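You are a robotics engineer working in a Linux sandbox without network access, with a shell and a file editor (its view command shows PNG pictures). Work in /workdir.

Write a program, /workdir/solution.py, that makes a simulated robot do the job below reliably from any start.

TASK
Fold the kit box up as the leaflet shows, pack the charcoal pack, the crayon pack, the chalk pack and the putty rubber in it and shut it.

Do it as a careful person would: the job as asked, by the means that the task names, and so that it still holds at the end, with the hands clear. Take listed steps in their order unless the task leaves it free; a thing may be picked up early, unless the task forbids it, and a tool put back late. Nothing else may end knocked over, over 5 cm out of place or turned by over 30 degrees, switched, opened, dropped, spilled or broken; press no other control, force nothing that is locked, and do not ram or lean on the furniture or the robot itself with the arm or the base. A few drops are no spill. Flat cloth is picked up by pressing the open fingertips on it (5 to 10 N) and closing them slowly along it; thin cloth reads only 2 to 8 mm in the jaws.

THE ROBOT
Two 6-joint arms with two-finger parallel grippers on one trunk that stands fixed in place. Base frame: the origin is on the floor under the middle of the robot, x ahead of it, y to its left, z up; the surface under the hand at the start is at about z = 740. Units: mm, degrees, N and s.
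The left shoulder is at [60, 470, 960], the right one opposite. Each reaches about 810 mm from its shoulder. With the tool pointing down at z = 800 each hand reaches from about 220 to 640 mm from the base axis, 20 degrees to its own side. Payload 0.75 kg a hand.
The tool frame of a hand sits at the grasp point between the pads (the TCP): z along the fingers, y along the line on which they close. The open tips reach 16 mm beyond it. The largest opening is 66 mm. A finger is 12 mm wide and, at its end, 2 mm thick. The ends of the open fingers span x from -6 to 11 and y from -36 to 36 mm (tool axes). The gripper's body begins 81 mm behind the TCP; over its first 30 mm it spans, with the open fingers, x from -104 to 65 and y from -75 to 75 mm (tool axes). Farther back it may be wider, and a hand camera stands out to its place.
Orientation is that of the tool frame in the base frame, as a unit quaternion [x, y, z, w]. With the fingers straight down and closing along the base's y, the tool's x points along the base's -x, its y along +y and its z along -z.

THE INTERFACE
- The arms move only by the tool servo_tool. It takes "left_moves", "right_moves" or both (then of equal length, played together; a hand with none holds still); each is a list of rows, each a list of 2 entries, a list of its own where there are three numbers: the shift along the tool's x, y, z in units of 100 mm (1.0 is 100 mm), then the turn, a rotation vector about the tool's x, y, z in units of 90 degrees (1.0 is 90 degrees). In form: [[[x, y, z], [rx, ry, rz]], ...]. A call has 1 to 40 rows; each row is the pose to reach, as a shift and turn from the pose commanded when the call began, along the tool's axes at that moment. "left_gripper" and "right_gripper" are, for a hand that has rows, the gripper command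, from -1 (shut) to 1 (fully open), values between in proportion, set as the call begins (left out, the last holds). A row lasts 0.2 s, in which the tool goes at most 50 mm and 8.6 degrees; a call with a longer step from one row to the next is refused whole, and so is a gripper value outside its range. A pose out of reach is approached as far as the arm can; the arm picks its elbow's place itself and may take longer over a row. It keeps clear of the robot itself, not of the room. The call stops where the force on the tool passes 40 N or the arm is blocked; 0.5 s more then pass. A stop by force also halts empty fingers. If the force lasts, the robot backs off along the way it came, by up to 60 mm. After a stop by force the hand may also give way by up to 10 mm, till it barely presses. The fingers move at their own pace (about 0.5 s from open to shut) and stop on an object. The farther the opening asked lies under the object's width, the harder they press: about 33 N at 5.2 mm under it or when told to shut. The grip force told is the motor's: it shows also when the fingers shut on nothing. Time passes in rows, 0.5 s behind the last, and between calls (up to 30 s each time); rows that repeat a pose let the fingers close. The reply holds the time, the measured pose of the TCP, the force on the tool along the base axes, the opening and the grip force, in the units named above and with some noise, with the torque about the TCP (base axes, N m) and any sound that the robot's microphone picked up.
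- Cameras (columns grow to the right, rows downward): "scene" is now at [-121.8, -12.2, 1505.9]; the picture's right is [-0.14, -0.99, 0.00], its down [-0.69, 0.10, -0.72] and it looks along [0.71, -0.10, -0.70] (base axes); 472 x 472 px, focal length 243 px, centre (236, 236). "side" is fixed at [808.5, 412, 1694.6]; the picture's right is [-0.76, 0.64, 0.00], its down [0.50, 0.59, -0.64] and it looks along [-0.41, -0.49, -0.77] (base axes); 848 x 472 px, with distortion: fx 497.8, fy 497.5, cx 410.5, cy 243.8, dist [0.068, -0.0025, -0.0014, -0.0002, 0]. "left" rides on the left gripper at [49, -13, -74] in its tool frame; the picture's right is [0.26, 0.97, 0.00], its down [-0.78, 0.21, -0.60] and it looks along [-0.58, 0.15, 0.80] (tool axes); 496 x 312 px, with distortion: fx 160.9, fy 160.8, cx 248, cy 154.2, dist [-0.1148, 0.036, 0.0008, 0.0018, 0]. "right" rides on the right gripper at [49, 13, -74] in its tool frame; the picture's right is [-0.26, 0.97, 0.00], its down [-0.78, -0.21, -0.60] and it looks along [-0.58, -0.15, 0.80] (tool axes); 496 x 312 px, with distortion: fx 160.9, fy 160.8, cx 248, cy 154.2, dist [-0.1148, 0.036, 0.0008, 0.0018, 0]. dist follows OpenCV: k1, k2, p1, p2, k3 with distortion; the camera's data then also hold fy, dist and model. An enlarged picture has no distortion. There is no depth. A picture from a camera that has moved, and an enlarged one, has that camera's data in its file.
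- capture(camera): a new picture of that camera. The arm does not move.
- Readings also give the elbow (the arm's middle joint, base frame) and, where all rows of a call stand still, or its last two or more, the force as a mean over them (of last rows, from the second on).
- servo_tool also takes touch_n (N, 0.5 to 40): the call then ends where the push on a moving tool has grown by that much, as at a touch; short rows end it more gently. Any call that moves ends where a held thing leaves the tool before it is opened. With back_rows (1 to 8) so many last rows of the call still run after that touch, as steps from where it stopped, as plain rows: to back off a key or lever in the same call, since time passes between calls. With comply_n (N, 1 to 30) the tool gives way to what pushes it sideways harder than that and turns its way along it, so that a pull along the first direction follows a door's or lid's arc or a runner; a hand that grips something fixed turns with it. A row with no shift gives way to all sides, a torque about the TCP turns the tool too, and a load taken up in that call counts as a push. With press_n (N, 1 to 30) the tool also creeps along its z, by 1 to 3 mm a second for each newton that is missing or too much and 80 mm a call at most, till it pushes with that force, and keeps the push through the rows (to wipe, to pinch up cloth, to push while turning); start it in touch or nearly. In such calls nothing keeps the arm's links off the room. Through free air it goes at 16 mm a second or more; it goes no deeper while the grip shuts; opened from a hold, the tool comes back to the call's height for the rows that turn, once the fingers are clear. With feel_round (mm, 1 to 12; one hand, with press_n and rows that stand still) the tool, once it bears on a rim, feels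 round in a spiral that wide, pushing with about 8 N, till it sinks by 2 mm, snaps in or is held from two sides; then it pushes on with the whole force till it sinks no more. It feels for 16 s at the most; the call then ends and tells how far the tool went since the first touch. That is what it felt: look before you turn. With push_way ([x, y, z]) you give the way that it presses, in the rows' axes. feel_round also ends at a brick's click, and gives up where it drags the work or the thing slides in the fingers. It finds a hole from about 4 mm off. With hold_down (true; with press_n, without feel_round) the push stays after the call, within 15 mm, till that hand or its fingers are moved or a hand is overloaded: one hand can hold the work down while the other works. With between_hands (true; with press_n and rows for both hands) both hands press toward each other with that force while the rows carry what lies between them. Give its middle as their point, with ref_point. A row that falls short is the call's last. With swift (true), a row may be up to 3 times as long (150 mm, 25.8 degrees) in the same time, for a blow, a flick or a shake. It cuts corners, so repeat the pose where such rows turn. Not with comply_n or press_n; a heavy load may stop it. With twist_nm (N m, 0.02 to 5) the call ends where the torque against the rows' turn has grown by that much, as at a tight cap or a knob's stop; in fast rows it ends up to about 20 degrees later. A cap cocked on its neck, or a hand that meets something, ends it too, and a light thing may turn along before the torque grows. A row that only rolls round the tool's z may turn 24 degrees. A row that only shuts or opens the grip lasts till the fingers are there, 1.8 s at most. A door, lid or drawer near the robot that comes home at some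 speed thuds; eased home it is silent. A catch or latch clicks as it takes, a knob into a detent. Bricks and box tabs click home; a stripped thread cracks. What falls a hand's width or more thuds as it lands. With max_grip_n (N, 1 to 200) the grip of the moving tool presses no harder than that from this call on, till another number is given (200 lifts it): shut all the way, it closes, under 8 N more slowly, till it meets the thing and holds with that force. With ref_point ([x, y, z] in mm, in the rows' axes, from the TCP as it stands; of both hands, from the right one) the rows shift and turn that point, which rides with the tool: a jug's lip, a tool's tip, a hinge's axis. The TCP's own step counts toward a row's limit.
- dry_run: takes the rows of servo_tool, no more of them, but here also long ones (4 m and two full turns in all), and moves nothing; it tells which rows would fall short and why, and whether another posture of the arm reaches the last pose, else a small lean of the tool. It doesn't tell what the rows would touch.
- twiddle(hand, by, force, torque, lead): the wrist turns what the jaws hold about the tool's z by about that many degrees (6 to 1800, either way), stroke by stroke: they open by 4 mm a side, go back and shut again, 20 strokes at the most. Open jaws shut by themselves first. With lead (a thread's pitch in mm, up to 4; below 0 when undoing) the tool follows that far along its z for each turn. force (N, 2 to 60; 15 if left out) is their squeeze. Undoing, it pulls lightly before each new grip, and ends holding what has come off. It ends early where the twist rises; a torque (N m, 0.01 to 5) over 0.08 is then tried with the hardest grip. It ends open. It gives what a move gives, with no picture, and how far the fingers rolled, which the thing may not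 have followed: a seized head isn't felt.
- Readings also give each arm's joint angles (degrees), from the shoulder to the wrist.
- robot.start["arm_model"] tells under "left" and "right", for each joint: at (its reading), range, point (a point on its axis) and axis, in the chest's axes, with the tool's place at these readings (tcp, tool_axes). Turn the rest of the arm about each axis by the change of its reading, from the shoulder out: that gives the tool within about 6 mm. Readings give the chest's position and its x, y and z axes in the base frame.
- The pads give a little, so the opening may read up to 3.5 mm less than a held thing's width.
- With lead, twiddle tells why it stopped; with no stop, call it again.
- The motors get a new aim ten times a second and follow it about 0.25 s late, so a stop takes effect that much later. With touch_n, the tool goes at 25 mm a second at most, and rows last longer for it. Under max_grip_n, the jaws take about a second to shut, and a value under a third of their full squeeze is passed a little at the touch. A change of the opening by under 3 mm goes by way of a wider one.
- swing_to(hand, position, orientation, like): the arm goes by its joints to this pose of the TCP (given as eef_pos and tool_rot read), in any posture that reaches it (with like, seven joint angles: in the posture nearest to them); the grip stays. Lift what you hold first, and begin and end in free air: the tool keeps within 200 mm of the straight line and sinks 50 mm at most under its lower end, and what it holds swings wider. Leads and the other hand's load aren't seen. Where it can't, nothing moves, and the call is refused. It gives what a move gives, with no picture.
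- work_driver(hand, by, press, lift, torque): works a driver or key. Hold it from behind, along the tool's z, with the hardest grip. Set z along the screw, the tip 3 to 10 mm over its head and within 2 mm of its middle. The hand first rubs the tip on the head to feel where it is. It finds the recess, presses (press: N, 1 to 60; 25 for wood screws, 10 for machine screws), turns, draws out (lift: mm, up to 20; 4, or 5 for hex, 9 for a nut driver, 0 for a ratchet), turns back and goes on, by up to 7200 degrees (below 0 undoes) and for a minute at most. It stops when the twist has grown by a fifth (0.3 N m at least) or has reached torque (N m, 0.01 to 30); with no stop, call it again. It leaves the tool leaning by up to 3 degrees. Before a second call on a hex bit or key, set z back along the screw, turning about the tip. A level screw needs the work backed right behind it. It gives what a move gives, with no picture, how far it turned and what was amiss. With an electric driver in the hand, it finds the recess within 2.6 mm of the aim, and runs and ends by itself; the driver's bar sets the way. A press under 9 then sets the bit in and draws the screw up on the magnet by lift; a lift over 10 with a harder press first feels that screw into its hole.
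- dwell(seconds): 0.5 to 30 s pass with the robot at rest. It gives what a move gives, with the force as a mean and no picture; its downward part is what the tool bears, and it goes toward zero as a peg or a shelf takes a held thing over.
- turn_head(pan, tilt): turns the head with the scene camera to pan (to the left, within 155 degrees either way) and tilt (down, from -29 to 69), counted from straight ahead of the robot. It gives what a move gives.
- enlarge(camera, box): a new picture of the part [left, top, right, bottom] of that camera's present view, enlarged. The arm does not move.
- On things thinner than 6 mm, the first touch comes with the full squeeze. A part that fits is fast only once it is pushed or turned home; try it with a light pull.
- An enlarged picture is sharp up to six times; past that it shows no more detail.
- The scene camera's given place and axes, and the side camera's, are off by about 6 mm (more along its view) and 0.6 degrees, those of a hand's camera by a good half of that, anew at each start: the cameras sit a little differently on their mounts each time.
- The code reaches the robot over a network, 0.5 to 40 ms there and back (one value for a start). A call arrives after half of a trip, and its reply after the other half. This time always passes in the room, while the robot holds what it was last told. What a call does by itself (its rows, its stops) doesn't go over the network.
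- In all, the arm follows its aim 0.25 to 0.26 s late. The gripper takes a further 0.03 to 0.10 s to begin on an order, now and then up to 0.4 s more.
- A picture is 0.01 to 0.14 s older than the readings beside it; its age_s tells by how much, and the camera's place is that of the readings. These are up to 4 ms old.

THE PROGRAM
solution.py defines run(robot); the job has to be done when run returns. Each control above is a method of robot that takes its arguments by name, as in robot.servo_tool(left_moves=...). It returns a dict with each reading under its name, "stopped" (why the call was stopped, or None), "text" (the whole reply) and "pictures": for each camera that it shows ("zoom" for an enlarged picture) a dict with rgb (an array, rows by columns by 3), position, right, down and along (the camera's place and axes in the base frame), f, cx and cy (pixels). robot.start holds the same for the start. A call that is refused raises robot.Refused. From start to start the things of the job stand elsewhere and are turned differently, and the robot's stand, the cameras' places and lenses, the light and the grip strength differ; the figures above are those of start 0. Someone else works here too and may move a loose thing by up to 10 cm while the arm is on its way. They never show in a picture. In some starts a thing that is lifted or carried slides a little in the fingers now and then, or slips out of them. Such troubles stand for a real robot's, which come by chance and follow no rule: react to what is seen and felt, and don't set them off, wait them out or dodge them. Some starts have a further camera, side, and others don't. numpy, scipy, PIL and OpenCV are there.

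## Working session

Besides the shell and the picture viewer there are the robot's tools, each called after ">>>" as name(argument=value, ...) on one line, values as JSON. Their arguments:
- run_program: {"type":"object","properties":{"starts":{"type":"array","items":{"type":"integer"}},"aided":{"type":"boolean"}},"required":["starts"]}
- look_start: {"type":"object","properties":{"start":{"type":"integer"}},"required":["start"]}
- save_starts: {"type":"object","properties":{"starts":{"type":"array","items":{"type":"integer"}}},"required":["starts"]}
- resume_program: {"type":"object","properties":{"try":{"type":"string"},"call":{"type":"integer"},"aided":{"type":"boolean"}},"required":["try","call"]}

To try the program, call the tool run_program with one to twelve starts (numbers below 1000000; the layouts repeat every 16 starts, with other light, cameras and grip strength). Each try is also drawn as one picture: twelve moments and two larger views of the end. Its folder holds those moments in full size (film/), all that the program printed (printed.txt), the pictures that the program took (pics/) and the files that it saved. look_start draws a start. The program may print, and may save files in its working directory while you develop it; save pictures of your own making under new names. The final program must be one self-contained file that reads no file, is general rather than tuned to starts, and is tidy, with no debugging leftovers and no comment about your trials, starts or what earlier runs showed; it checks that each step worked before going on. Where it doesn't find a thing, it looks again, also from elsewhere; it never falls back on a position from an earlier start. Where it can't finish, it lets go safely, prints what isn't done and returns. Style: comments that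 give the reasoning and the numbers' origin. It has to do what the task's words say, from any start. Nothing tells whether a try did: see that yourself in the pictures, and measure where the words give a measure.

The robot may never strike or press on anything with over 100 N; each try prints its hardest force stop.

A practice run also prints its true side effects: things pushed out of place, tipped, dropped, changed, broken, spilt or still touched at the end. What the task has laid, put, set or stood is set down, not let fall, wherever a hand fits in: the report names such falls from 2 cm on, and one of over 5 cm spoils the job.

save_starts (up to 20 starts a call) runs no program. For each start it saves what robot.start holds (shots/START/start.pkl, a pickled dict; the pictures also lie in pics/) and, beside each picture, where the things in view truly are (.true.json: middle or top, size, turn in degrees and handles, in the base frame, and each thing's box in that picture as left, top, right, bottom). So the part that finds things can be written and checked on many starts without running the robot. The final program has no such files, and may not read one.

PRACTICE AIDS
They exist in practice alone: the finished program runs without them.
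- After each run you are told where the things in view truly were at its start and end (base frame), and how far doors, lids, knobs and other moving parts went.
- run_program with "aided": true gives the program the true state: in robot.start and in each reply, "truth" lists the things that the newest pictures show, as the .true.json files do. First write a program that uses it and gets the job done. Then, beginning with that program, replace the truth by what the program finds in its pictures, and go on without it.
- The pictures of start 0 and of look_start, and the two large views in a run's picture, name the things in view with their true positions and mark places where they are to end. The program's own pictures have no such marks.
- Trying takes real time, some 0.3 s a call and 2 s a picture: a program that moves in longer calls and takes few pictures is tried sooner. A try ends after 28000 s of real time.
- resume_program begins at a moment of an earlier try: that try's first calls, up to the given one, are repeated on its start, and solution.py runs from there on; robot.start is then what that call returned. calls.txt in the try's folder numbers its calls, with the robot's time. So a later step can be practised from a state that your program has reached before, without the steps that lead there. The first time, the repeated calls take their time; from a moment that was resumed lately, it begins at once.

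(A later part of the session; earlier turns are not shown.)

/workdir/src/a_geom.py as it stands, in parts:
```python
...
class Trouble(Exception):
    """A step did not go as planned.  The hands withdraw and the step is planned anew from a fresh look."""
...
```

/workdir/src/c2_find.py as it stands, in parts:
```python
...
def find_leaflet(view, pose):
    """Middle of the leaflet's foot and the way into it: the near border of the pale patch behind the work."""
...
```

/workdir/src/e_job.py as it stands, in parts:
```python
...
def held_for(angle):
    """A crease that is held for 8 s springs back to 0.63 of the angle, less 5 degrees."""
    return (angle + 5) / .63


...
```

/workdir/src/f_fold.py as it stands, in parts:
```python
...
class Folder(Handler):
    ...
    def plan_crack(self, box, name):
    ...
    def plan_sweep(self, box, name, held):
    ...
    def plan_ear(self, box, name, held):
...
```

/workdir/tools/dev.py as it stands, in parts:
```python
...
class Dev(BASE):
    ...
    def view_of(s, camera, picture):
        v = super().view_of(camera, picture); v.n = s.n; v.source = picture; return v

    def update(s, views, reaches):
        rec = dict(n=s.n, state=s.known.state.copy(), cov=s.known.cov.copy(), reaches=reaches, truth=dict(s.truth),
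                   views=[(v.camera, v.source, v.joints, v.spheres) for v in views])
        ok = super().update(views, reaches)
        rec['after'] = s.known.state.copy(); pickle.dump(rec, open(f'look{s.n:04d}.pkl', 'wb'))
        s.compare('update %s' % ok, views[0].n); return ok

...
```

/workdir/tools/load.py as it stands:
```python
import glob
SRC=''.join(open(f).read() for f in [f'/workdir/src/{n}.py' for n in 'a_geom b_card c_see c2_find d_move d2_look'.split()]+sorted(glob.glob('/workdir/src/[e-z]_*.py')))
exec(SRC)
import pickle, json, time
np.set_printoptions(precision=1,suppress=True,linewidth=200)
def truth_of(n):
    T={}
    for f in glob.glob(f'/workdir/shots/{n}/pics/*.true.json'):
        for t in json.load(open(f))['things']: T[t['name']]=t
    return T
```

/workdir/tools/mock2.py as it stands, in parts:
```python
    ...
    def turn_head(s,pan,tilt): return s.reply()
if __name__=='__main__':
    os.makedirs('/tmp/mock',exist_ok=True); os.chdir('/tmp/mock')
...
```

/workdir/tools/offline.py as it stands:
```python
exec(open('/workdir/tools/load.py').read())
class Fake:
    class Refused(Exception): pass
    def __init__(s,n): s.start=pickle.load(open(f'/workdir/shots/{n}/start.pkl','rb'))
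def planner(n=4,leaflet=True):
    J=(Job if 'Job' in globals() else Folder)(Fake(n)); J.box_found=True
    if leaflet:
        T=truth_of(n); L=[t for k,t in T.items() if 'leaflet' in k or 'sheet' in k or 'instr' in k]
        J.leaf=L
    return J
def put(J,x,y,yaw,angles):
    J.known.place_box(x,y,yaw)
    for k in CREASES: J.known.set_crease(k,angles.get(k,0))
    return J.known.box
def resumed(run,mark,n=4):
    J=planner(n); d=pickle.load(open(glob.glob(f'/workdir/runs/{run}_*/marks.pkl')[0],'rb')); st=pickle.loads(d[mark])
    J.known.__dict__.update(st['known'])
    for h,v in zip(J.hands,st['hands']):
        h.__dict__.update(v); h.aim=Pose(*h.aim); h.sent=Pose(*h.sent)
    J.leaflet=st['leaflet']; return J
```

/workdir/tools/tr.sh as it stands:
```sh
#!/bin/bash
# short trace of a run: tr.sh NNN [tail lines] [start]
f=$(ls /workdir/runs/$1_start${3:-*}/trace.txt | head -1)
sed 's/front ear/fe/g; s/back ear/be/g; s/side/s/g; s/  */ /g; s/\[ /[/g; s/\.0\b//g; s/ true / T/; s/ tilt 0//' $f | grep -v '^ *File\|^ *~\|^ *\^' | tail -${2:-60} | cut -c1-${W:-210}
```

View /workdir/pics/m.png

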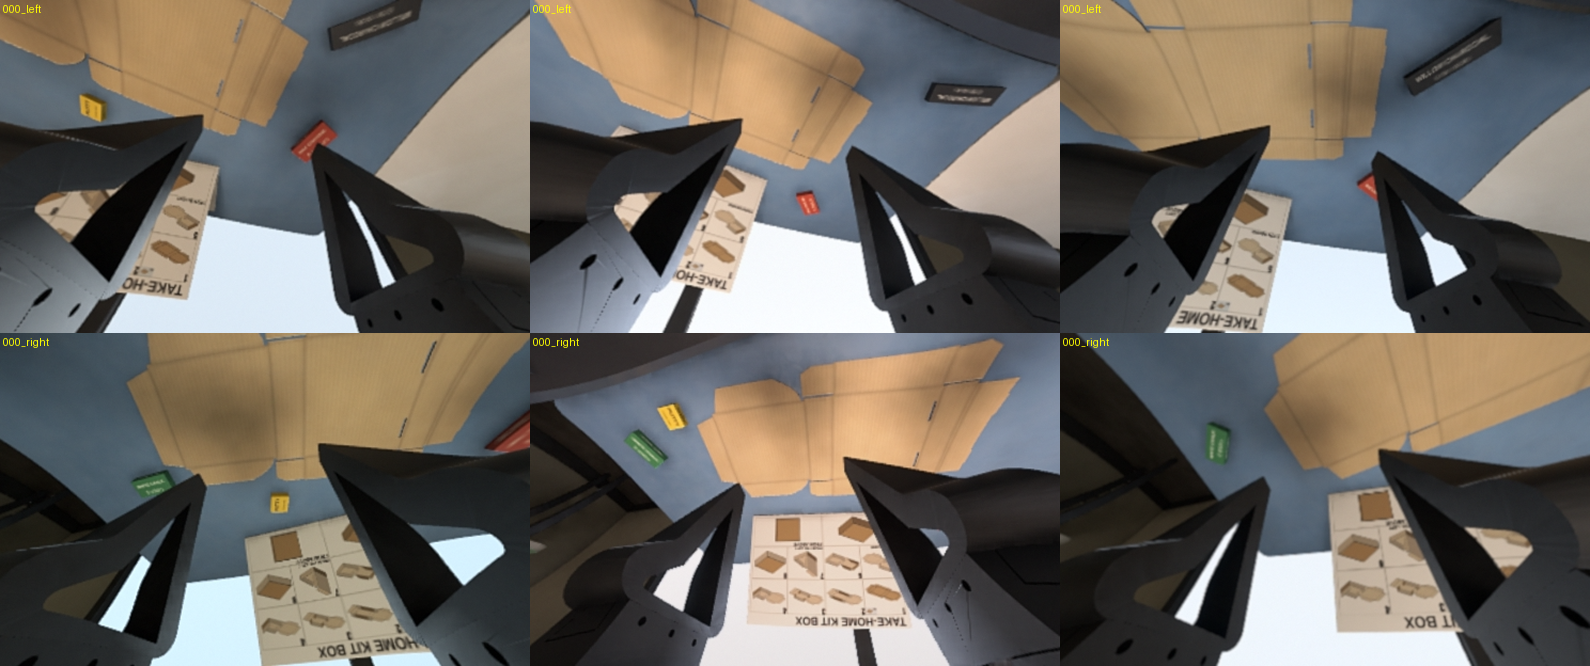

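```bash
cd /workdir && export OMP_NUM_THREADS=1 OPENBLAS_NUM_THREADS=1; cat > /tmp/t2.py <<'E'
exec(open('/workdir/tools/offline.py').read())
for n in range(16):
    out=[]
    for m in [n]+[k for k in [100,117,134,151,168,185,202,219,236,253,270,287,304,321,338,355] if k%16==n]:
        T=truth_of(m); J=planner(m); v=J.view_of('scene',J.robot.start['pictures']['scene']); L=find_leaflet(v,v.told); t=T.get('box leaflet')
        out.append(('%d,%d,%d'%(L[0][0],L[0][1],np.degrees(np.arctan2(L[1][1],L[1][0]))) if L else None, t and (t['centre'][:2],t['yaw'])))
    print(n,out)
E
python /tmp/t2.py
cat > tools/feas.py <<'E'
exec(open('/workdir/tools/offline.py').read())
import sys
J=planner(4)
last={}
orig=J.ranked
def rk(plans,touched,*a,**k):
    r=orig(plans,touched,*a,**k); last.setdefault('w',[]).append(r[0][0] if r else None)
    if not r: raise Trouble('x')
    return r
J.ranked=rk
def steps(far):
    near='+' if far=='-' else '-'
    S=[]; A={}
    def add(label,f,**after):
        S.append((label,f,dict(A))); A.update({k.replace('_',' ').replace('F',far).replace('N',near):v for k,v in after.items()})
    for s,k in ((far,'F'),(near,'N')):
        add('cs'+k,lambda b,s=s:J.plan_crack(b,'side'+s),**{'side'+k:11}); add('ws'+k,lambda b,s=s:J.plan_sweep(b,'side'+s,155),**{'side'+k:88,'front_ear'+k:-10,'back_ear'+k:-10})
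    for e in ('front','back'):
        for s,k in ((far,'F'),(near,'N')): add(e[0]+'e'+k,lambda b,s=s,e=e:J.plan_ear(b,e+' ear'+s,143),**{e+'_ear'+k:84})
    add('ci',lambda b:J.plan_crack(b,'inner'),inner=6); add('rai',J.plan_raise,front=42,inner=10); add('sq',J.plan_square); add('rol',J.plan_roll,front=90,top=90,inner=90); add('prs',J.plan_press)
    for n,k,w in (('wing'+far,'wingF',98),('flap','flap',78),('wing'+near,'wingN',98)):
        add('c'+k[0]+k[-1],lambda b,n=n:J.plan_crack(b,n),**{k:11}); add('w'+k[0]+k[-1],lambda b,n=n,w=w:J.plan_sweep(b,n,held_for(w)),**{k:w})
    add('lif',J.plan_lift,back=12); add('swi',J.plan_swing); add('tuc',J.plan_tuck)
    return S
def feas(place):
    out=[]
    for label,f,A in steps('-' if abs(place[2])>90 else '+'):
        last.clear()
        try: f(put(J,*place,A)); out.append('%3.0f'%min(last['w']))
        except Trouble as e: out.append('  .' if last['w'][-1] is None else '  p')
    return ' '.join(out)
if __name__=='__main__':
    print(' '*16,' '.join(s[0].rjust(3) for s in steps('-')))
    for place in eval(sys.argv[1]): print(str(place).replace(' ','').ljust(16),feas(place),flush=True)
E
(python tools/feas.py "[(x,y,180) for x in (380,400,420,440) for y in (20,60,100,130)]" > /tmp/f1.txt &  python tools/feas.py "[(x,y,a) for a in (170,190) for x in (400,420) for y in (20,60,100,130)]" > /tmp/f2.txt; wait); cat /tmp/f1.txt /tmp/f2.txt
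```

```text
0 [('715,-198,-3', None), ('713,-200,1', None)]
1 [(None, None), ('674,154,-1', None)]
2 [(None, None), ('671,194,6', None)]
3 [('686,304,-10', None), ('663,202,-8', None)]
4 [('772,-44,1', None), (None, None)]
5 [('685,191,-9', None), ('692,196,-9', None)]
6 [('542,-24,4', None), ('569,-30,-4', ([653.0, -47.0], -96.0))]
7 [('592,-80,-6', None), ('617,-80,-7', None)]
8 [('675,2,0', None), ('687,-56,1', None)]
9 [('662,-130,0', None), ('647,-204,1', None)]
10 [('690,26,-17', None), ('690,26,-15', None)]
11 [('641,28,-11', None), ('667,37,-9', None)]
12 [('622,48,0', None), ('621,78,1', None)]
13 [('633,-128,-1', None), ('625,-164,-2', None)]
14 [('589,7,-6', None), ('586,-20,-6', None)]
15 [('576,0,5', None), ('577,-3,6', None)]
                 csF wsF csN wsN feF feN beF beN  ci rai  sq rol prs cwF wwF cfp wfp cwN wwN lif swi tuc
(380,20,180)      19  16   .   .  14   .  13   .  25  25  10  25  25  25   p  25  22   .   .  23  23  25
(380,60,180)      21  19   .   .  17   .  10   .  25  25  10  25  25  25  22  25  22   .   .  23  23  25
(380,100,180)     23  21   .   .  18   .   7   .  25  25  10  25  25  25  22  25  22   .   .  20  23  25
(380,130,180)     25  21   .   .  18   .   5   .  25  25  10  25  25  25  22  25  22   .   .   p  22  25
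(400,20,180)      15  14  14   .  13   6  10   6  25  25  21  25  25  25   p  25   p  23   p  23  23  25
(400,60,180)      19  17  14   .  14   6   8   6  25  25  23  25  25  25  22  25  22  23   6  23  23  25
(400,100,180)     23  20  14   .  15   6   6   6  25  25  23  25  25  25  22  25  22  23   6  17  22  25
(400,130,180)     23  21  14   .  17   6   2   6  25  25  23  25  25  25  22  25  22  23   6   p  22  25
(420,20,180)       9   9  24  13  10  10   8   8  25  24  18  24  25  25   p  25   p  25   p  23  23  25
(420,60,180)      17  13  25  13  11  12   6   7  25  25  21  25  25  25  22  25  22  25  22  23  23  25
(420,100,180)     20  16  25  13  13  14   1   7  25  25  23  25  25  25  22  25  22  25  22  14  22  25
(420,130,180)     22  18  25  13  14  14  -3   6  25  25  23  25  25  23  20  25  22  25  22   p  22  25
(440,20,180)       .   .  23  21   7  10   6   8  25  24  13  24  25  25   p  25   p  25   p  23  23  25
(440,60,180)      12   9  25  21  10  12   2   7  25  25  20  25  25  25  22  25  22  25   p  21  22  25
(440,100,180)     18  13  25  21  10  14  -3   7  25  25  21  25  25  23  20  25  22  25  22   .  22  25
(440,130,180)     20  15  25  21  10  14   .   6  25  25  23  25  25  21  18  25  22  25  22   .  22  25
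                 csF wsF csN wsN feF feN beF beN  ci rai  sq rol prs cwF wwF cfp wfp cwN wwN lif swi tuc
(400,20,170)      15  16  21  13   6  14  16   .  25  25  21  25  25  25  22  25  22   .   .  19  22  25
(400,60,170)      14  14  21  13   7  14  13   .  25  25  21  25  25  25  22  25  22   .   .   .  22  25
(400,100,170)     19  12  21  13  10  18  12   .  25  25  23  25  25  25  22  25  22   .   .   p  22  25
(400,130,170)     22  16  21  13  10  18  10   .  25  25  23  25  25  25  22  25  22   .   .   p  22  25
(420,20,170)      11  15  25  21   3  14  14   .  25  24  20  24  25  25  22  25  22   5   .  23  22  25
(420,60,170)       .   9  25  21   6  15  12   .  25  25  16  25  25  25  22  25  22   5   .  23  22  25
(420,100,170)     15   7  25  20   6  18  10   .  25  25  21  25  25  25  22  25  22   5   .   p  22  25
(420,130,170)     19  11  25  20   7  18   8   .  25  25  23  25  25  25  22  25  22   5   .   p  22  25
(400,20,190)      19  18  21  13  16   .   3  11  25  25  23  25  25  25   p  25   p  25   p  24  23  25
(400,60,190)      21  21  20  13  16   .  -3  11  25  25  23  25  25  23   p  25  22  25   p  23  23  25
(400,100,190)     23  21  21  13  16   .   .  11  25  25  23  25  25  19  10  25  22  25  22  18  23  25
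(400,130,190)     25  21  21  13  17   .   .  10  25  25  25  25  25  14   .  25  22  25  22   .  23  25
(420,20,190)      18  17  23  21  16   .  -2  11  25  24  21  24  25  22   p  25   p  25   p  23  23  25
(420,60,190)      20  19  25  21  16   .   .  11  25  25  23  25  25  18   .  25   p  25   p  23  23  25
(420,100,190)     23  20  25  21  17   .   .  11  25  25  23  25  25  13   .  25  22  25  22  14  23  25
(420,130,190)     23  21  25  21  18   .   .   9  25  25  23  25  25   .   .  25  22  25  22   .  23  25
```

```bash
cd /workdir && W=200 tools/tr.sh 063 22; grep -n "def run" -A12 runs/063_start4/solution.py | tail -12; W=200 tools/tr.sh 065 8;  W=200 tools/tr.sh 062 24
```

```text
[217] l lift 4: err [-0.5 2.5 0.7] F [5.8 -4.8 3. ] w 53.9 g 0.2 front=79.5 top=7.1 inner=17.2 fe+=88.2 fe-=88.5 s+=85.4 s-=87.1 box [427, 78, 741] -180 0
[222] update True box [426.8 79.8] -179.8 T[427, 78] -180 | s+ 86/85 | s- 89/87 | fe+ 84/84 | fe- 83/83 | be+ -16/-16 | be- -37/-38 | front 41/42 | top 2/1 | inner 11/11
== MARK 222 t=435 real=114 front
[228] l stage 2.00 (47): err [-0.2 -0.5 -1.6] F [3.6 -3.4 -2.4] w 46.3 g 0 front=90.3 top=4.1 inner=13.3 fe+=90 fe-=89.8 s+=84.4 s-=86.2 box [427, 79, 741] -180 0
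[230] l stage 3.00 (47): err [-1.2 -2.9 -3.1] F [7.3 -8.5 5.6] w 46.3 g 0.1 front=90.7 top=36.1 inner=26.1 fe+=92.6 fe-=93.3 s+=84.3 s-=86.1 box [427, 79, 741] -180 0
[232] l stage 4.00 (47): err [-2. -1.9 0.3] F [7. -5.6 7.3] w 46.8 g 0.5 front=90.7 top=65.2 inner=46.3 fe+=95.7 fe-=95.1 s+=86.4 s-=86.1 box [427, 79, 741] -180 0
[234] l stage 4.50 (42): err [-0.6 -1.4 -2. ] F [6.4 -4.2 5.9] w 42.6 g 1.2 front=88.3 top=81 inner=45.4 fe+=90.6 fe-=90.4 s+=88.2 s-=88.2 box [427, 79, 741] -180 0
[236] l stage 5.00 (37): err [-0.2 -1.2 -1.5] F [4.7 -4.5 5.7] w 36.5 g 3.6 front=88 top=91.9 inner=45.1 fe+=89.6 fe-=89.6 s+=89.3 s-=89.3 box [427, 79, 741] -180 0
STOP 237 stopped in row 3 (left hand): the held thing left the tool; the commanded pose is now the measured one
[239] l stage 5.50 (32): err [0.9 -1.6 -1.6] F [6.2 -5.3 3.8] w 30.7 g 2.7 front=88.5 top=96.5 inner=50.4 fe+=89.6 fe-=89.6 s+=90 s-=90 box [427, 79, 741] -180 0
STOP 240 stopped in row 3 (left hand): the held thing left the tool; the commanded pose is now the measured one
[242] l stage 6.00 (26): err [0.3 -1.2 -0.6] F [6.2 -5.6 3.8] w 24.9 g 1.8 front=88.8 top=96.8 inner=59.6 fe+=89.5 fe-=89.5 s+=90 s-=90 box [427, 79, 741] 180 0
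[244] l stage 6.50 (18): err [0.5 2. 1.7] F [6.4 -4.2 5.1] w 21.4 g 13.5 front=88.9 top=96.3 inner=63.8 fe+=89.6 fe-=89.6 s+=90 s-=90 box [427, 78, 741] 180 0
[246] l stage 7.00 (10): err [1.5 5.7 2.5] F [6.2 -0.8 3.8] w 21.5 g 18.2 front=88.9 top=95.9 inner=64.4 fe+=89.6 fe-=89.6 s+=90 s-=90 box [426, 79, 741] 180 0
[248] l pinched: err [1.4 5.7 2.5] F [6.8 -2.8 4.4] w 21.5 g 22.9 front=88.9 top=95.3 inner=65.2 fe+=89.6 fe-=89.6 s+=90 s-=90 box [426, 79, 741] 180 0
[250] l pressed: err [1.2 5.6 2.4] F [0.5 2.1 19.2] w 21.1 g 21.7 front=88.9 top=94.4 inner=66.5 fe+=89.6 fe-=89.6 s+=90 s-=90 box [426, 79, 741] 180 0
[252] l opened: err [4.1 4.4 -4.7] F [-0.4 5.4 1. ] w 25 g 5.7 front=88.9 top=96 inner=64.2 fe+=89.6 fe-=89.6 s+=90 s-=90 box [425, 82, 741] -180 0
STOP 253 stopped in row 7 (left hand): the held thing left the tool; the commanded pose is now the measured one
STOP 254 stopped in row 3 (left hand): the held thing left the tool; the commanded pose is now the measured one
[258] update False box [428. 93.] -180 T[428, 93] -180 tilt 13 | s+ 90/90 | s- 90/90 | fe+ 90/90 | fe- 90/90 | be+ -16/-16 | be- -38/-38 | front 88/88 | top 88/88 | inner 67/67 | back 3/3
[263] update True box [428. 95.1] -179.7 T[431, 72] -180 | s+ 91/88 | s- 90/90 | fe+ 89/85 | fe- 89/87 | be+ -16/-16 | be- -38/-38 | front 88/50 | top 88/56 | inner 67/39 | back 2/0
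== MARK 263 t=486 real=188 front
1444-def check(d, *names):
1445-    n = d.n
1446-    for k in names:
1447-        if (d.true_angle(k) or (0, 0))[1] <= n:
1448-            d.peek(np.mean([d.known.box.on(k, *c) for c in PANELS[k][3]], 0), 60)
--
1472:def run(robot):
1473-    d = begin(robot, ('062', 155)) if robot.start['t'] else begin(robot)
1474-    for name in ('front ear+',): ear(d, name, 84)
1475-    d.square_sides(); check(d, 'side+', 'side-')
1476-    crack(d, 'inner'); d.raise_front(); check(d, 'front', 'top', 'inner')
1477-    d.roll_front(); check(d, 'front', 'top', 'inner')
[230] l rolled: err [-0.1 -0.7 -1.4] F [2.4 -2.4 5.6] w 37.2 g 3.5 front=87.7 top=87.8 inner=49.5 box [427, 79, 741] -180 0
== MARK 230 t=457 real=17 rolled
[232] l low 39: err [0.2 0.6 2.5] F [9.6 -7.7 4.6] w 39.9 g 2.8 front=88.6 top=96.3 inner=50.3 box [427, 79, 741] -180 0
[234] l pinched: err [-1.7 1.2 5.4] F [-1.9 1.8 -1.5] w 9.3 g 22.9 front=90.4 top=69.8 inner=110.2 box [428, 78, 741] 180 0
[236] l upright: err [-1.9 0.3 3.9] F [-7.6 6.1 4.7] w 8.3 g 22.7 front=90 top=70 inner=110.1 box [428, 78, 741] 180 0
[238] l opened: err [-0.4 0. 3.1] F [-4.3 3.4 -1.8] w 26.7 g 0 front=89.8 top=69.6 inner=108.6 box [428, 78, 741] 180 0
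[240] l out: err [-1.1 0.5 0.1] F [1.6 -0.3 -5.9] w 66 g 0.1 front=89.8 top=69.6 inner=108.6 box [428, 78, 741] 180 0
[119] l tilted: err [3.5 0.5 -2.3] F [15.6 -9.4 23.6] w 50.5 g 13.1 s+=31.9 box [419, 104, 741] -179 0
[125] update True box [420.4 104.2] -178.9 T[423, 103] -179 | s+ 13/12 | s- 93/92 | fe- -38/-38 | be- -38/-38
== MARK 125 t=264 real=20 s+
[135] r held 155 by 17.2 N: err [4.3 0.6 -2.9] F [9.9 8.6 15.8] w 55 g 2.6 s+=148.9 box [424, 104, 741] -179 0
[140] update True box [422.6 104.3] -179.3 T[424, 104] -180 | s+ 88/87 | s- 93/92 | fe+ -16/-16 | fe- -38/-38 | be+ -16/-16 | be- -39/-38
== MARK 140 t=297 real=45 s+
[150] l held 141 by -3.1 N: err [0.4 1.3 -1.5] F [1.3 -1. 3.5] w 0.1 g 17.8 fe-=141.4 s-=88.1 box [424, 104, 741] -180 0
[155] update True box [422.6 104.7] -179.3 T[424, 104] -180 | s+ 88/87 | s- 87/85 | fe+ -16/-16 | fe- 83/83 | be+ -16/-16 | be- -37/-38
== MARK 155 t=324 real=77 fe-
Traceback (most recent call last):
<run_path>.Trouble: the two hands cannot get there together
```

```bash
cd /workdir && ls && wc -l src/* tools/* && cat src/a_geom.py src/b_card.py
```

```text
__pycache__
log.pkl
old
pics
runs
shots
solution.py
src
start0
states.pkl
tools
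views.pkl
   157 src/a_geom.py
   127 src/b_card.py
    56 src/c2_find.py
   228 src/c_see.py
    99 src/d2_look.py
   223 src/d_move.py
   156 src/e_job.py
   340 src/f_fold.py
   128 src/g_lid.py
     2 tools/build.sh
    21 tools/common.py
   126 tools/dev.py
     5 tools/drawfit.py
    12 tools/e1.py
    14 tools/e10.py
    19 tools/e2.py
    21 tools/e3.py
    31 tools/e4.py
    29 tools/e5.py
    21 tools/e6.py
    42 tools/e7.py
    23 tools/e8.py
    19 tools/e9.py
    34 tools/feas.py
    22 tools/fitarm.py
    31 tools/fitj.py
    17 tools/fitviews.py
   127 tools/lib0.py
   167 tools/lib1.py
    10 tools/load.py
    48 tools/mock.py
    60 tools/mock2.py
    12 tools/mont.py
    20 tools/offline.py
     4 tools/tr.sh
   121 tools/vis.py
    37 tools/x1.py
    12 tools/x2.py
    10 tools/x3.py
    14 tools/x4.py
  2645 total
"""Folds the kit box, packs the four packs in it and shuts it.

Lengths are in mm, angles in degrees, forces in N.  Positions are true ones in the base frame; the arms' readings
are corrected by a calibration that is made on the flat blank at the beginning.
"""
from collections import namedtuple
from copy import copy
from itertools import product

import cv2
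import numpy as np
from scipy.optimize import least_squares
from scipy.spatial.transform import Rotation

TABLE = 740.
UP = np.array([0., 0., 1.])


class Trouble(Exception):
    """A step did not go as planned.  The hands withdraw and the step is planned anew from a fresh look."""


class NoWay(Trouble):
    """Something stands in a hand's way."""


def unit(v):
    v = np.asarray(v, float)
    return v / np.linalg.norm(v)


def sind(a):
    return np.sin(np.radians(a))


def cosd(a):
    return np.cos(np.radians(a))


def wrap(a, period=360.):
    return (a + period / 2) % period - period / 2


def turn(vector):
    """Rotation matrix of a rotation vector in degrees."""
    return Rotation.from_rotvec(np.radians(vector)).as_matrix()


def turn_of(R):
    return np.degrees(Rotation.from_matrix(R).as_rotvec())


def about_y(a):
    c, s = cosd(a), sind(a)
    return np.array([[c, 0, s], [0, 1, 0], [-s, 0, c]])


def about_z(a):
    c, s = cosd(a), sind(a)
    return np.array([[c, -s, 0], [s, c, 0], [0, 0, 1]])


def tool_frame(z, y):
    """Tool orientation with the fingers along z, closing as nearly along y as they can."""
    z = unit(z)
    y = unit(y - np.dot(y, z) * z)
    return np.column_stack([np.cross(y, z), y, z])


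# ---------------------------------------------------------------------------------------------------- the arms
# Link lengths and joint ranges (less a little) are those of robot.start["arm_model"]; the wrist is kept off its
# straight, singular posture.  "side" is +1 for the left arm and -1 for the right one, whose rolling joints count
# the other way round.
UPPER_ARM = np.array([59.55, 0., 300.])
FOREARM = 300.
WRIST_TO_TCP = 199.7
JOINT_RANGE = np.array([[-172, 172], [-102, 68], [4, 176], [-150, 150], [10, 122], [-168, 168.]])
STIFFNESS = np.array([8., 5.2, 7.5, 1.8, 3.4, 1.])   # N m per degree by which a joint trails its command


def shoulder(side):
    return np.array([60., 470. * side, 960.])


def arm_chain(side, q):
    """TCP, tool orientation, and each joint's axis and a point on it."""
    A = about_z(-side * q[0])
    B = A @ about_y(q[1])
    C = B @ about_y(q[2])
    D = C @ about_z(-side * q[3])
    R = D @ about_y(q[4]) @ about_z(-side * q[5])
    s = shoulder(side)
    elbow = s + B @ UPPER_ARM
    wrist = elbow + FOREARM * C[:, 2]
    axes = np.array([-side * UP, A[:, 1], A[:, 1], -side * C[:, 2], D[:, 1], -side * R[:, 2]])
    return wrist + WRIST_TO_TCP * R[:, 2], R, axes, np.array([s, s, elbow, wrist, wrist, wrist])


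def arm_joints(side, p, R):
    """Joint angles for a pose with the wrist bent down, and their margin to the ends of range and reach."""
    w = p - WRIST_TO_TCP * R[:, 2] - shoulder(side)
    upper, kink = np.linalg.norm(UPPER_ARM), np.degrees(np.arctan2(UPPER_ARM[0], UPPER_ARM[2]))
    reach = np.linalg.norm(w)
    bend = np.degrees(np.arccos(np.clip((reach ** 2 - upper ** 2 - FOREARM ** 2) / (2 * upper * FOREARM), -1, 1)))
    pan = np.degrees(np.arctan2(w[1], w[0]))
    lift = np.degrees(np.arctan2(np.hypot(w[0], w[1]), w[2])
                      - np.arctan2(FOREARM * sind(bend), upper + FOREARM * cosd(bend)))
    M = (about_z(pan) @ about_y(lift + bend)).T @ R
    q = np.r_[-side * pan, lift - kink, bend + kink, np.degrees(
        [-side * np.arctan2(M[1, 2], M[0, 2]), np.arccos(np.clip(M[2, 2], -1, 1)),
         -side * np.arctan2(M[2, 1], -M[2, 0])])]
    # The last 10 mm of reach leave the elbow nearly straight; 3 mm of reach count as a degree.
    return q, min(np.min(q - JOINT_RANGE[:, 0]), np.min(JOINT_RANGE[:, 1] - q), (596 - reach) / 3)


def joint_load(side, q):
    """Degrees by which gravity pulls each joint off its command, and half the play that its friction leaves.

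    The factors (degrees per metre of lever) were fitted to readings against commands in free air.
    """
    _, R, axes, at = arm_chain(side, q)
    elbow, wrist = at[2], at[3]
    hand = wrist + 100 * R[:, 2]

    def lever(i, point):
        d = point - at[i]
        return (axes[i, 1] * d[0] - axes[i, 0] * d[1]) / 1000

    sag = np.array([0, .32 * lever(1, elbow) + 1.23 * lever(1, wrist) + 1.46 * lever(1, hand),
                    .28 * lever(2, wrist) + 1.07 * lever(2, hand), 4.3 * lever(3, hand), 2.1 * lever(4, hand), 0])
    return sag, np.array([.16, .28 + 1.7 * abs(lever(1, hand)), .42, .17, .28, .18])


def fingertip(y=0.):
    """Middle of a fingertip's end in the tool frame; y is half the opening, signed for the finger meant."""
    return np.array([2.5, y, 16.])


FINGER = ((2, 10, 6), (4, -8, 12), (8, -35, 19), (12, -65, 25))     # spheres: outward of the pad, along z, radius


def hand_spheres(side, p, R, opening):
    """Centres and radii of spheres that cover the gripper (the interface gives its size) and the forearm."""
    y = opening / 2
    parts = np.array([[0, s * (y + d), z, r] for s in (1, -1) for d, z, r in FINGER]
                     + [[0, 50, -100, 27], [0, -50, -100, 27], [0, 0, -108, 38], [48, 0, -82, 22], [-76, 0, -108, 32],
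                        [-42, 0, -118, 30], [0, 0, -155, 42], [0, 0, -200, 40]], float)
    at = arm_chain(side, arm_joints(side, p, R)[0])[3]
    forearm = [at[3] + (at[2] - at[3]) * k for k in (.2, .4, .6, .8, 1)]
    return np.vstack([p + parts[:, :3] @ R.T, forearm]), np.r_[parts[:, 3], [38] * 5]


def gap_between(a, b):
    """Gap between the spheres of two arms, less the 18 mm that the robot itself keeps between them."""
    return np.min(np.linalg.norm(a[0][:, None] - b[0], axis=2) - a[1][:, None] - b[1]) - 18


# ---------------------------------------------------------------------------------------------------- the blank
# Box axes: the origin lies on the table under the middle of the base, v runs toward the lid, u across.
# The outlines were measured on pictures of the flat blank.
HALF = 1.5                                           # half the card's thickness


def mirrored(outline):
    return [(-u, v) for u, v in outline[::-1]]


def both_halves(outline):
    return outline + mirrored(outline)


SIDE = [(96.5, -98.5), (149.6, -98.5), (149.6, 98.5), (96.5, 98.5)]
BACK_EAR = [(100.2, 98.2), (147.9, 98.2), (147.9, 138.2), (137.9, 157.9), (100.2, 157.9)]
FRONT_EAR = [(u, -v) for u, v in BACK_EAR[::-1]]
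WING = [(91.9, 160), (102, 162.1), (110.3, 168.2), (119.4, 178.1), (127.7, 191.3), (137, 208.7), (137, 323.5),
        (91.9, 340.5)]
# name: (panel that it hangs on, a point of its crease, way from the crease to its free edge, outline)
PANELS = {
    'base': (None, None, None, both_halves([(96.5, -101.5), (96.5, 101.5)])),
    'side+': ('base', (96.5, 0), (1, 0), SIDE),
    'side-': ('base', (-96.5, 0), (-1, 0), mirrored(SIDE)),
    'front ear+': ('side+', (124, -98.2), (0, -1), FRONT_EAR),
    'front ear-': ('side-', (-124, -98.2), (0, -1), mirrored(FRONT_EAR)),
    'back ear+': ('side+', (124, 98.2), (0, 1), BACK_EAR),
    'back ear-': ('side-', (-124, 98.2), (0, 1), mirrored(BACK_EAR)),
    'front': ('base', (0, -101.5), (0, -1), both_halves([(97.9, -154.6), (97.9, -101.5)])),
    'top': ('front', (0, -154.6), (0, -1), both_halves([(93.7, -161.4), (93.7, -154.6)])),
    'inner': ('top', (0, -161.4), (0, -1), both_halves(
        [(34.6, -213), (36.8, -216), (68.4, -216), (70.3, -213), (90.5, -213), (93.7, -161.4)])),
    'back': ('base', (0, 101.5), (0, 1), both_halves([(96.5, 101.5), (96.5, 154.6)])),
    'lid': ('back', (0, 154.6), (0, 1), both_halves([(91.9, 154.6), (91.9, 347.6)])),
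    'wing+': ('lid', (91.9, 266), (1, 0), WING),
    'wing-': ('lid', (-91.9, 266), (-1, 0), mirrored(WING)),
    'flap': ('lid', (0, 347.6), (0, 1), both_halves([(86.5, 347.6), (75.5, 392.6)])),
}
NAMES = list(PANELS)
CREASES = NAMES[1:]


def edge_points():
    """Points every 5 mm round all panels: their panel's number, flat position and outward direction."""
    found = []
    for i, (_, _, _, outline) in enumerate(PANELS.values()):
        corners = np.array(outline, float)
        for a, b in zip(corners, np.roll(corners, -1, 0)):
            count, along = int(np.linalg.norm(b - a) / 5), unit(b - a)
            found += [[i, *(a + (b - a) * (j + .5) / count), 0, along[1], -along[0], 0] for j in range(count)]
    found = np.array(found)
    return found[:, 0].astype(int), found[:, 1:4], found[:, 4:]


def half_planes(outline):
    """Outward directions and distances of the sides of an outline's hull, repeated to make eight of them."""
    hull = cv2.convexHull(np.float32(outline))[:, 0].astype(float)
    along = np.roll(hull, -1, 0) - hull
    outward = np.c_[along[:, 1], -along[:, 0]] / np.linalg.norm(along, axis=1)[:, None]
    return np.resize(outward, (8, 2)).T, np.resize(np.sum(outward * hull, 1), (1, 8))


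def hangs_on(name, crease):
    return name is not None and (name == crease or hangs_on(PANELS[name][0], crease))


EDGE_PANEL, EDGE_POINT, EDGE_OUTWARD = edge_points()
OUTWARD, LIMIT = (np.array(part) for part in zip(*(half_planes(panel[3]) for panel in PANELS.values())))
MOVED_BY = np.array([[hangs_on(name, crease) for crease in CREASES] for name in NAMES])


class Box:
    """The blank at some place with its creases at some angles (0 flat, 90 as in the shut box)."""

    def __init__(self, x, y, yaw, angles):
        self.origin, self.yaw, self.axes = np.array([x, y, TABLE]), yaw, about_z(yaw)
        self.angles = {name: angles.get(name, 0.) for name in CREASES}
        # For each panel, rotation and shift from flat box coordinates to the base frame.
        self.frames = {'base': (self.axes, self.origin + HALF * UP)}
        for name in CREASES:
            parent, point, (du, dv), _ = PANELS[name]
            fold, point = turn(np.array([dv, -du, 0]) * self.angles[name]), np.r_[point, 0.]
            R, t = self.frames[parent]
            self.frames[name] = R @ fold, t + R @ (point - fold @ point)
        self.turns, self.shifts = (np.array(part) for part in zip(*self.frames.values()))

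    def but(self, angles):
        return Box(*self.origin[:2], self.yaw, {**self.angles, **angles})

    def at(self, u, v, z=0.):
        return self.origin + self.axes @ [u, v, z]

    def way(self, u, v, z=0.):
        return self.axes @ [u, v, z]

    def local(self, point):
        return (point - self.origin) @ self.axes

    def on(self, name, u, v, z=0.):
        """Where the point of a panel now is that lies at (u, v), z over the card's middle, in the flat blank."""
        R, t = self.frames[name]
        return t + R @ [u, v, z]

    def crease(self, name):
        """A point of the crease, the way in which the panel runs when flat, and the way in which it folds."""
        parent, point, way, _ = PANELS[name]
        R = self.frames[parent][0]
        return self.on(parent, *point), R @ np.r_[way, 0.], R[:, 2]

    def edges(self):
        """The edge points with their outward directions and their panels' normals."""
        R, t = self.turns[EDGE_PANEL], self.shifts[EDGE_PANEL]
        return np.einsum('nij,nj->ni', R, EDGE_POINT) + t, np.einsum('nij,nj->ni', R, EDGE_OUTWARD), R[:, :, 2]

    def first_hit(self, eye, rays):
        """For each ray, the multiple of its length at which it first meets a panel (infinite if it meets none)."""
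        start, ways = (eye - self.shifts[:, None]) @ self.turns, rays @ self.turns
        far = -start[..., 2] / np.where(np.abs(ways[..., 2]) < 1e-9, 1e-9, ways[..., 2])
        inside = np.all((start[..., :2] + far[..., None] * ways[..., :2]) @ OUTWARD < LIMIT, 2)
        return np.min(np.where(inside & (far > 0), far, np.inf), 0)

    def gaps(self, spheres):
        """Gaps between the panels (rows) and spheres (columns)."""
        flat = (spheres[0] - self.shifts[:, None]) @ self.turns
        beside = np.maximum(np.max(flat[..., :2] @ OUTWARD - LIMIT, 2), 0)
        return np.hypot(beside, flat[..., 2]) - spheres[1] - HALF
```

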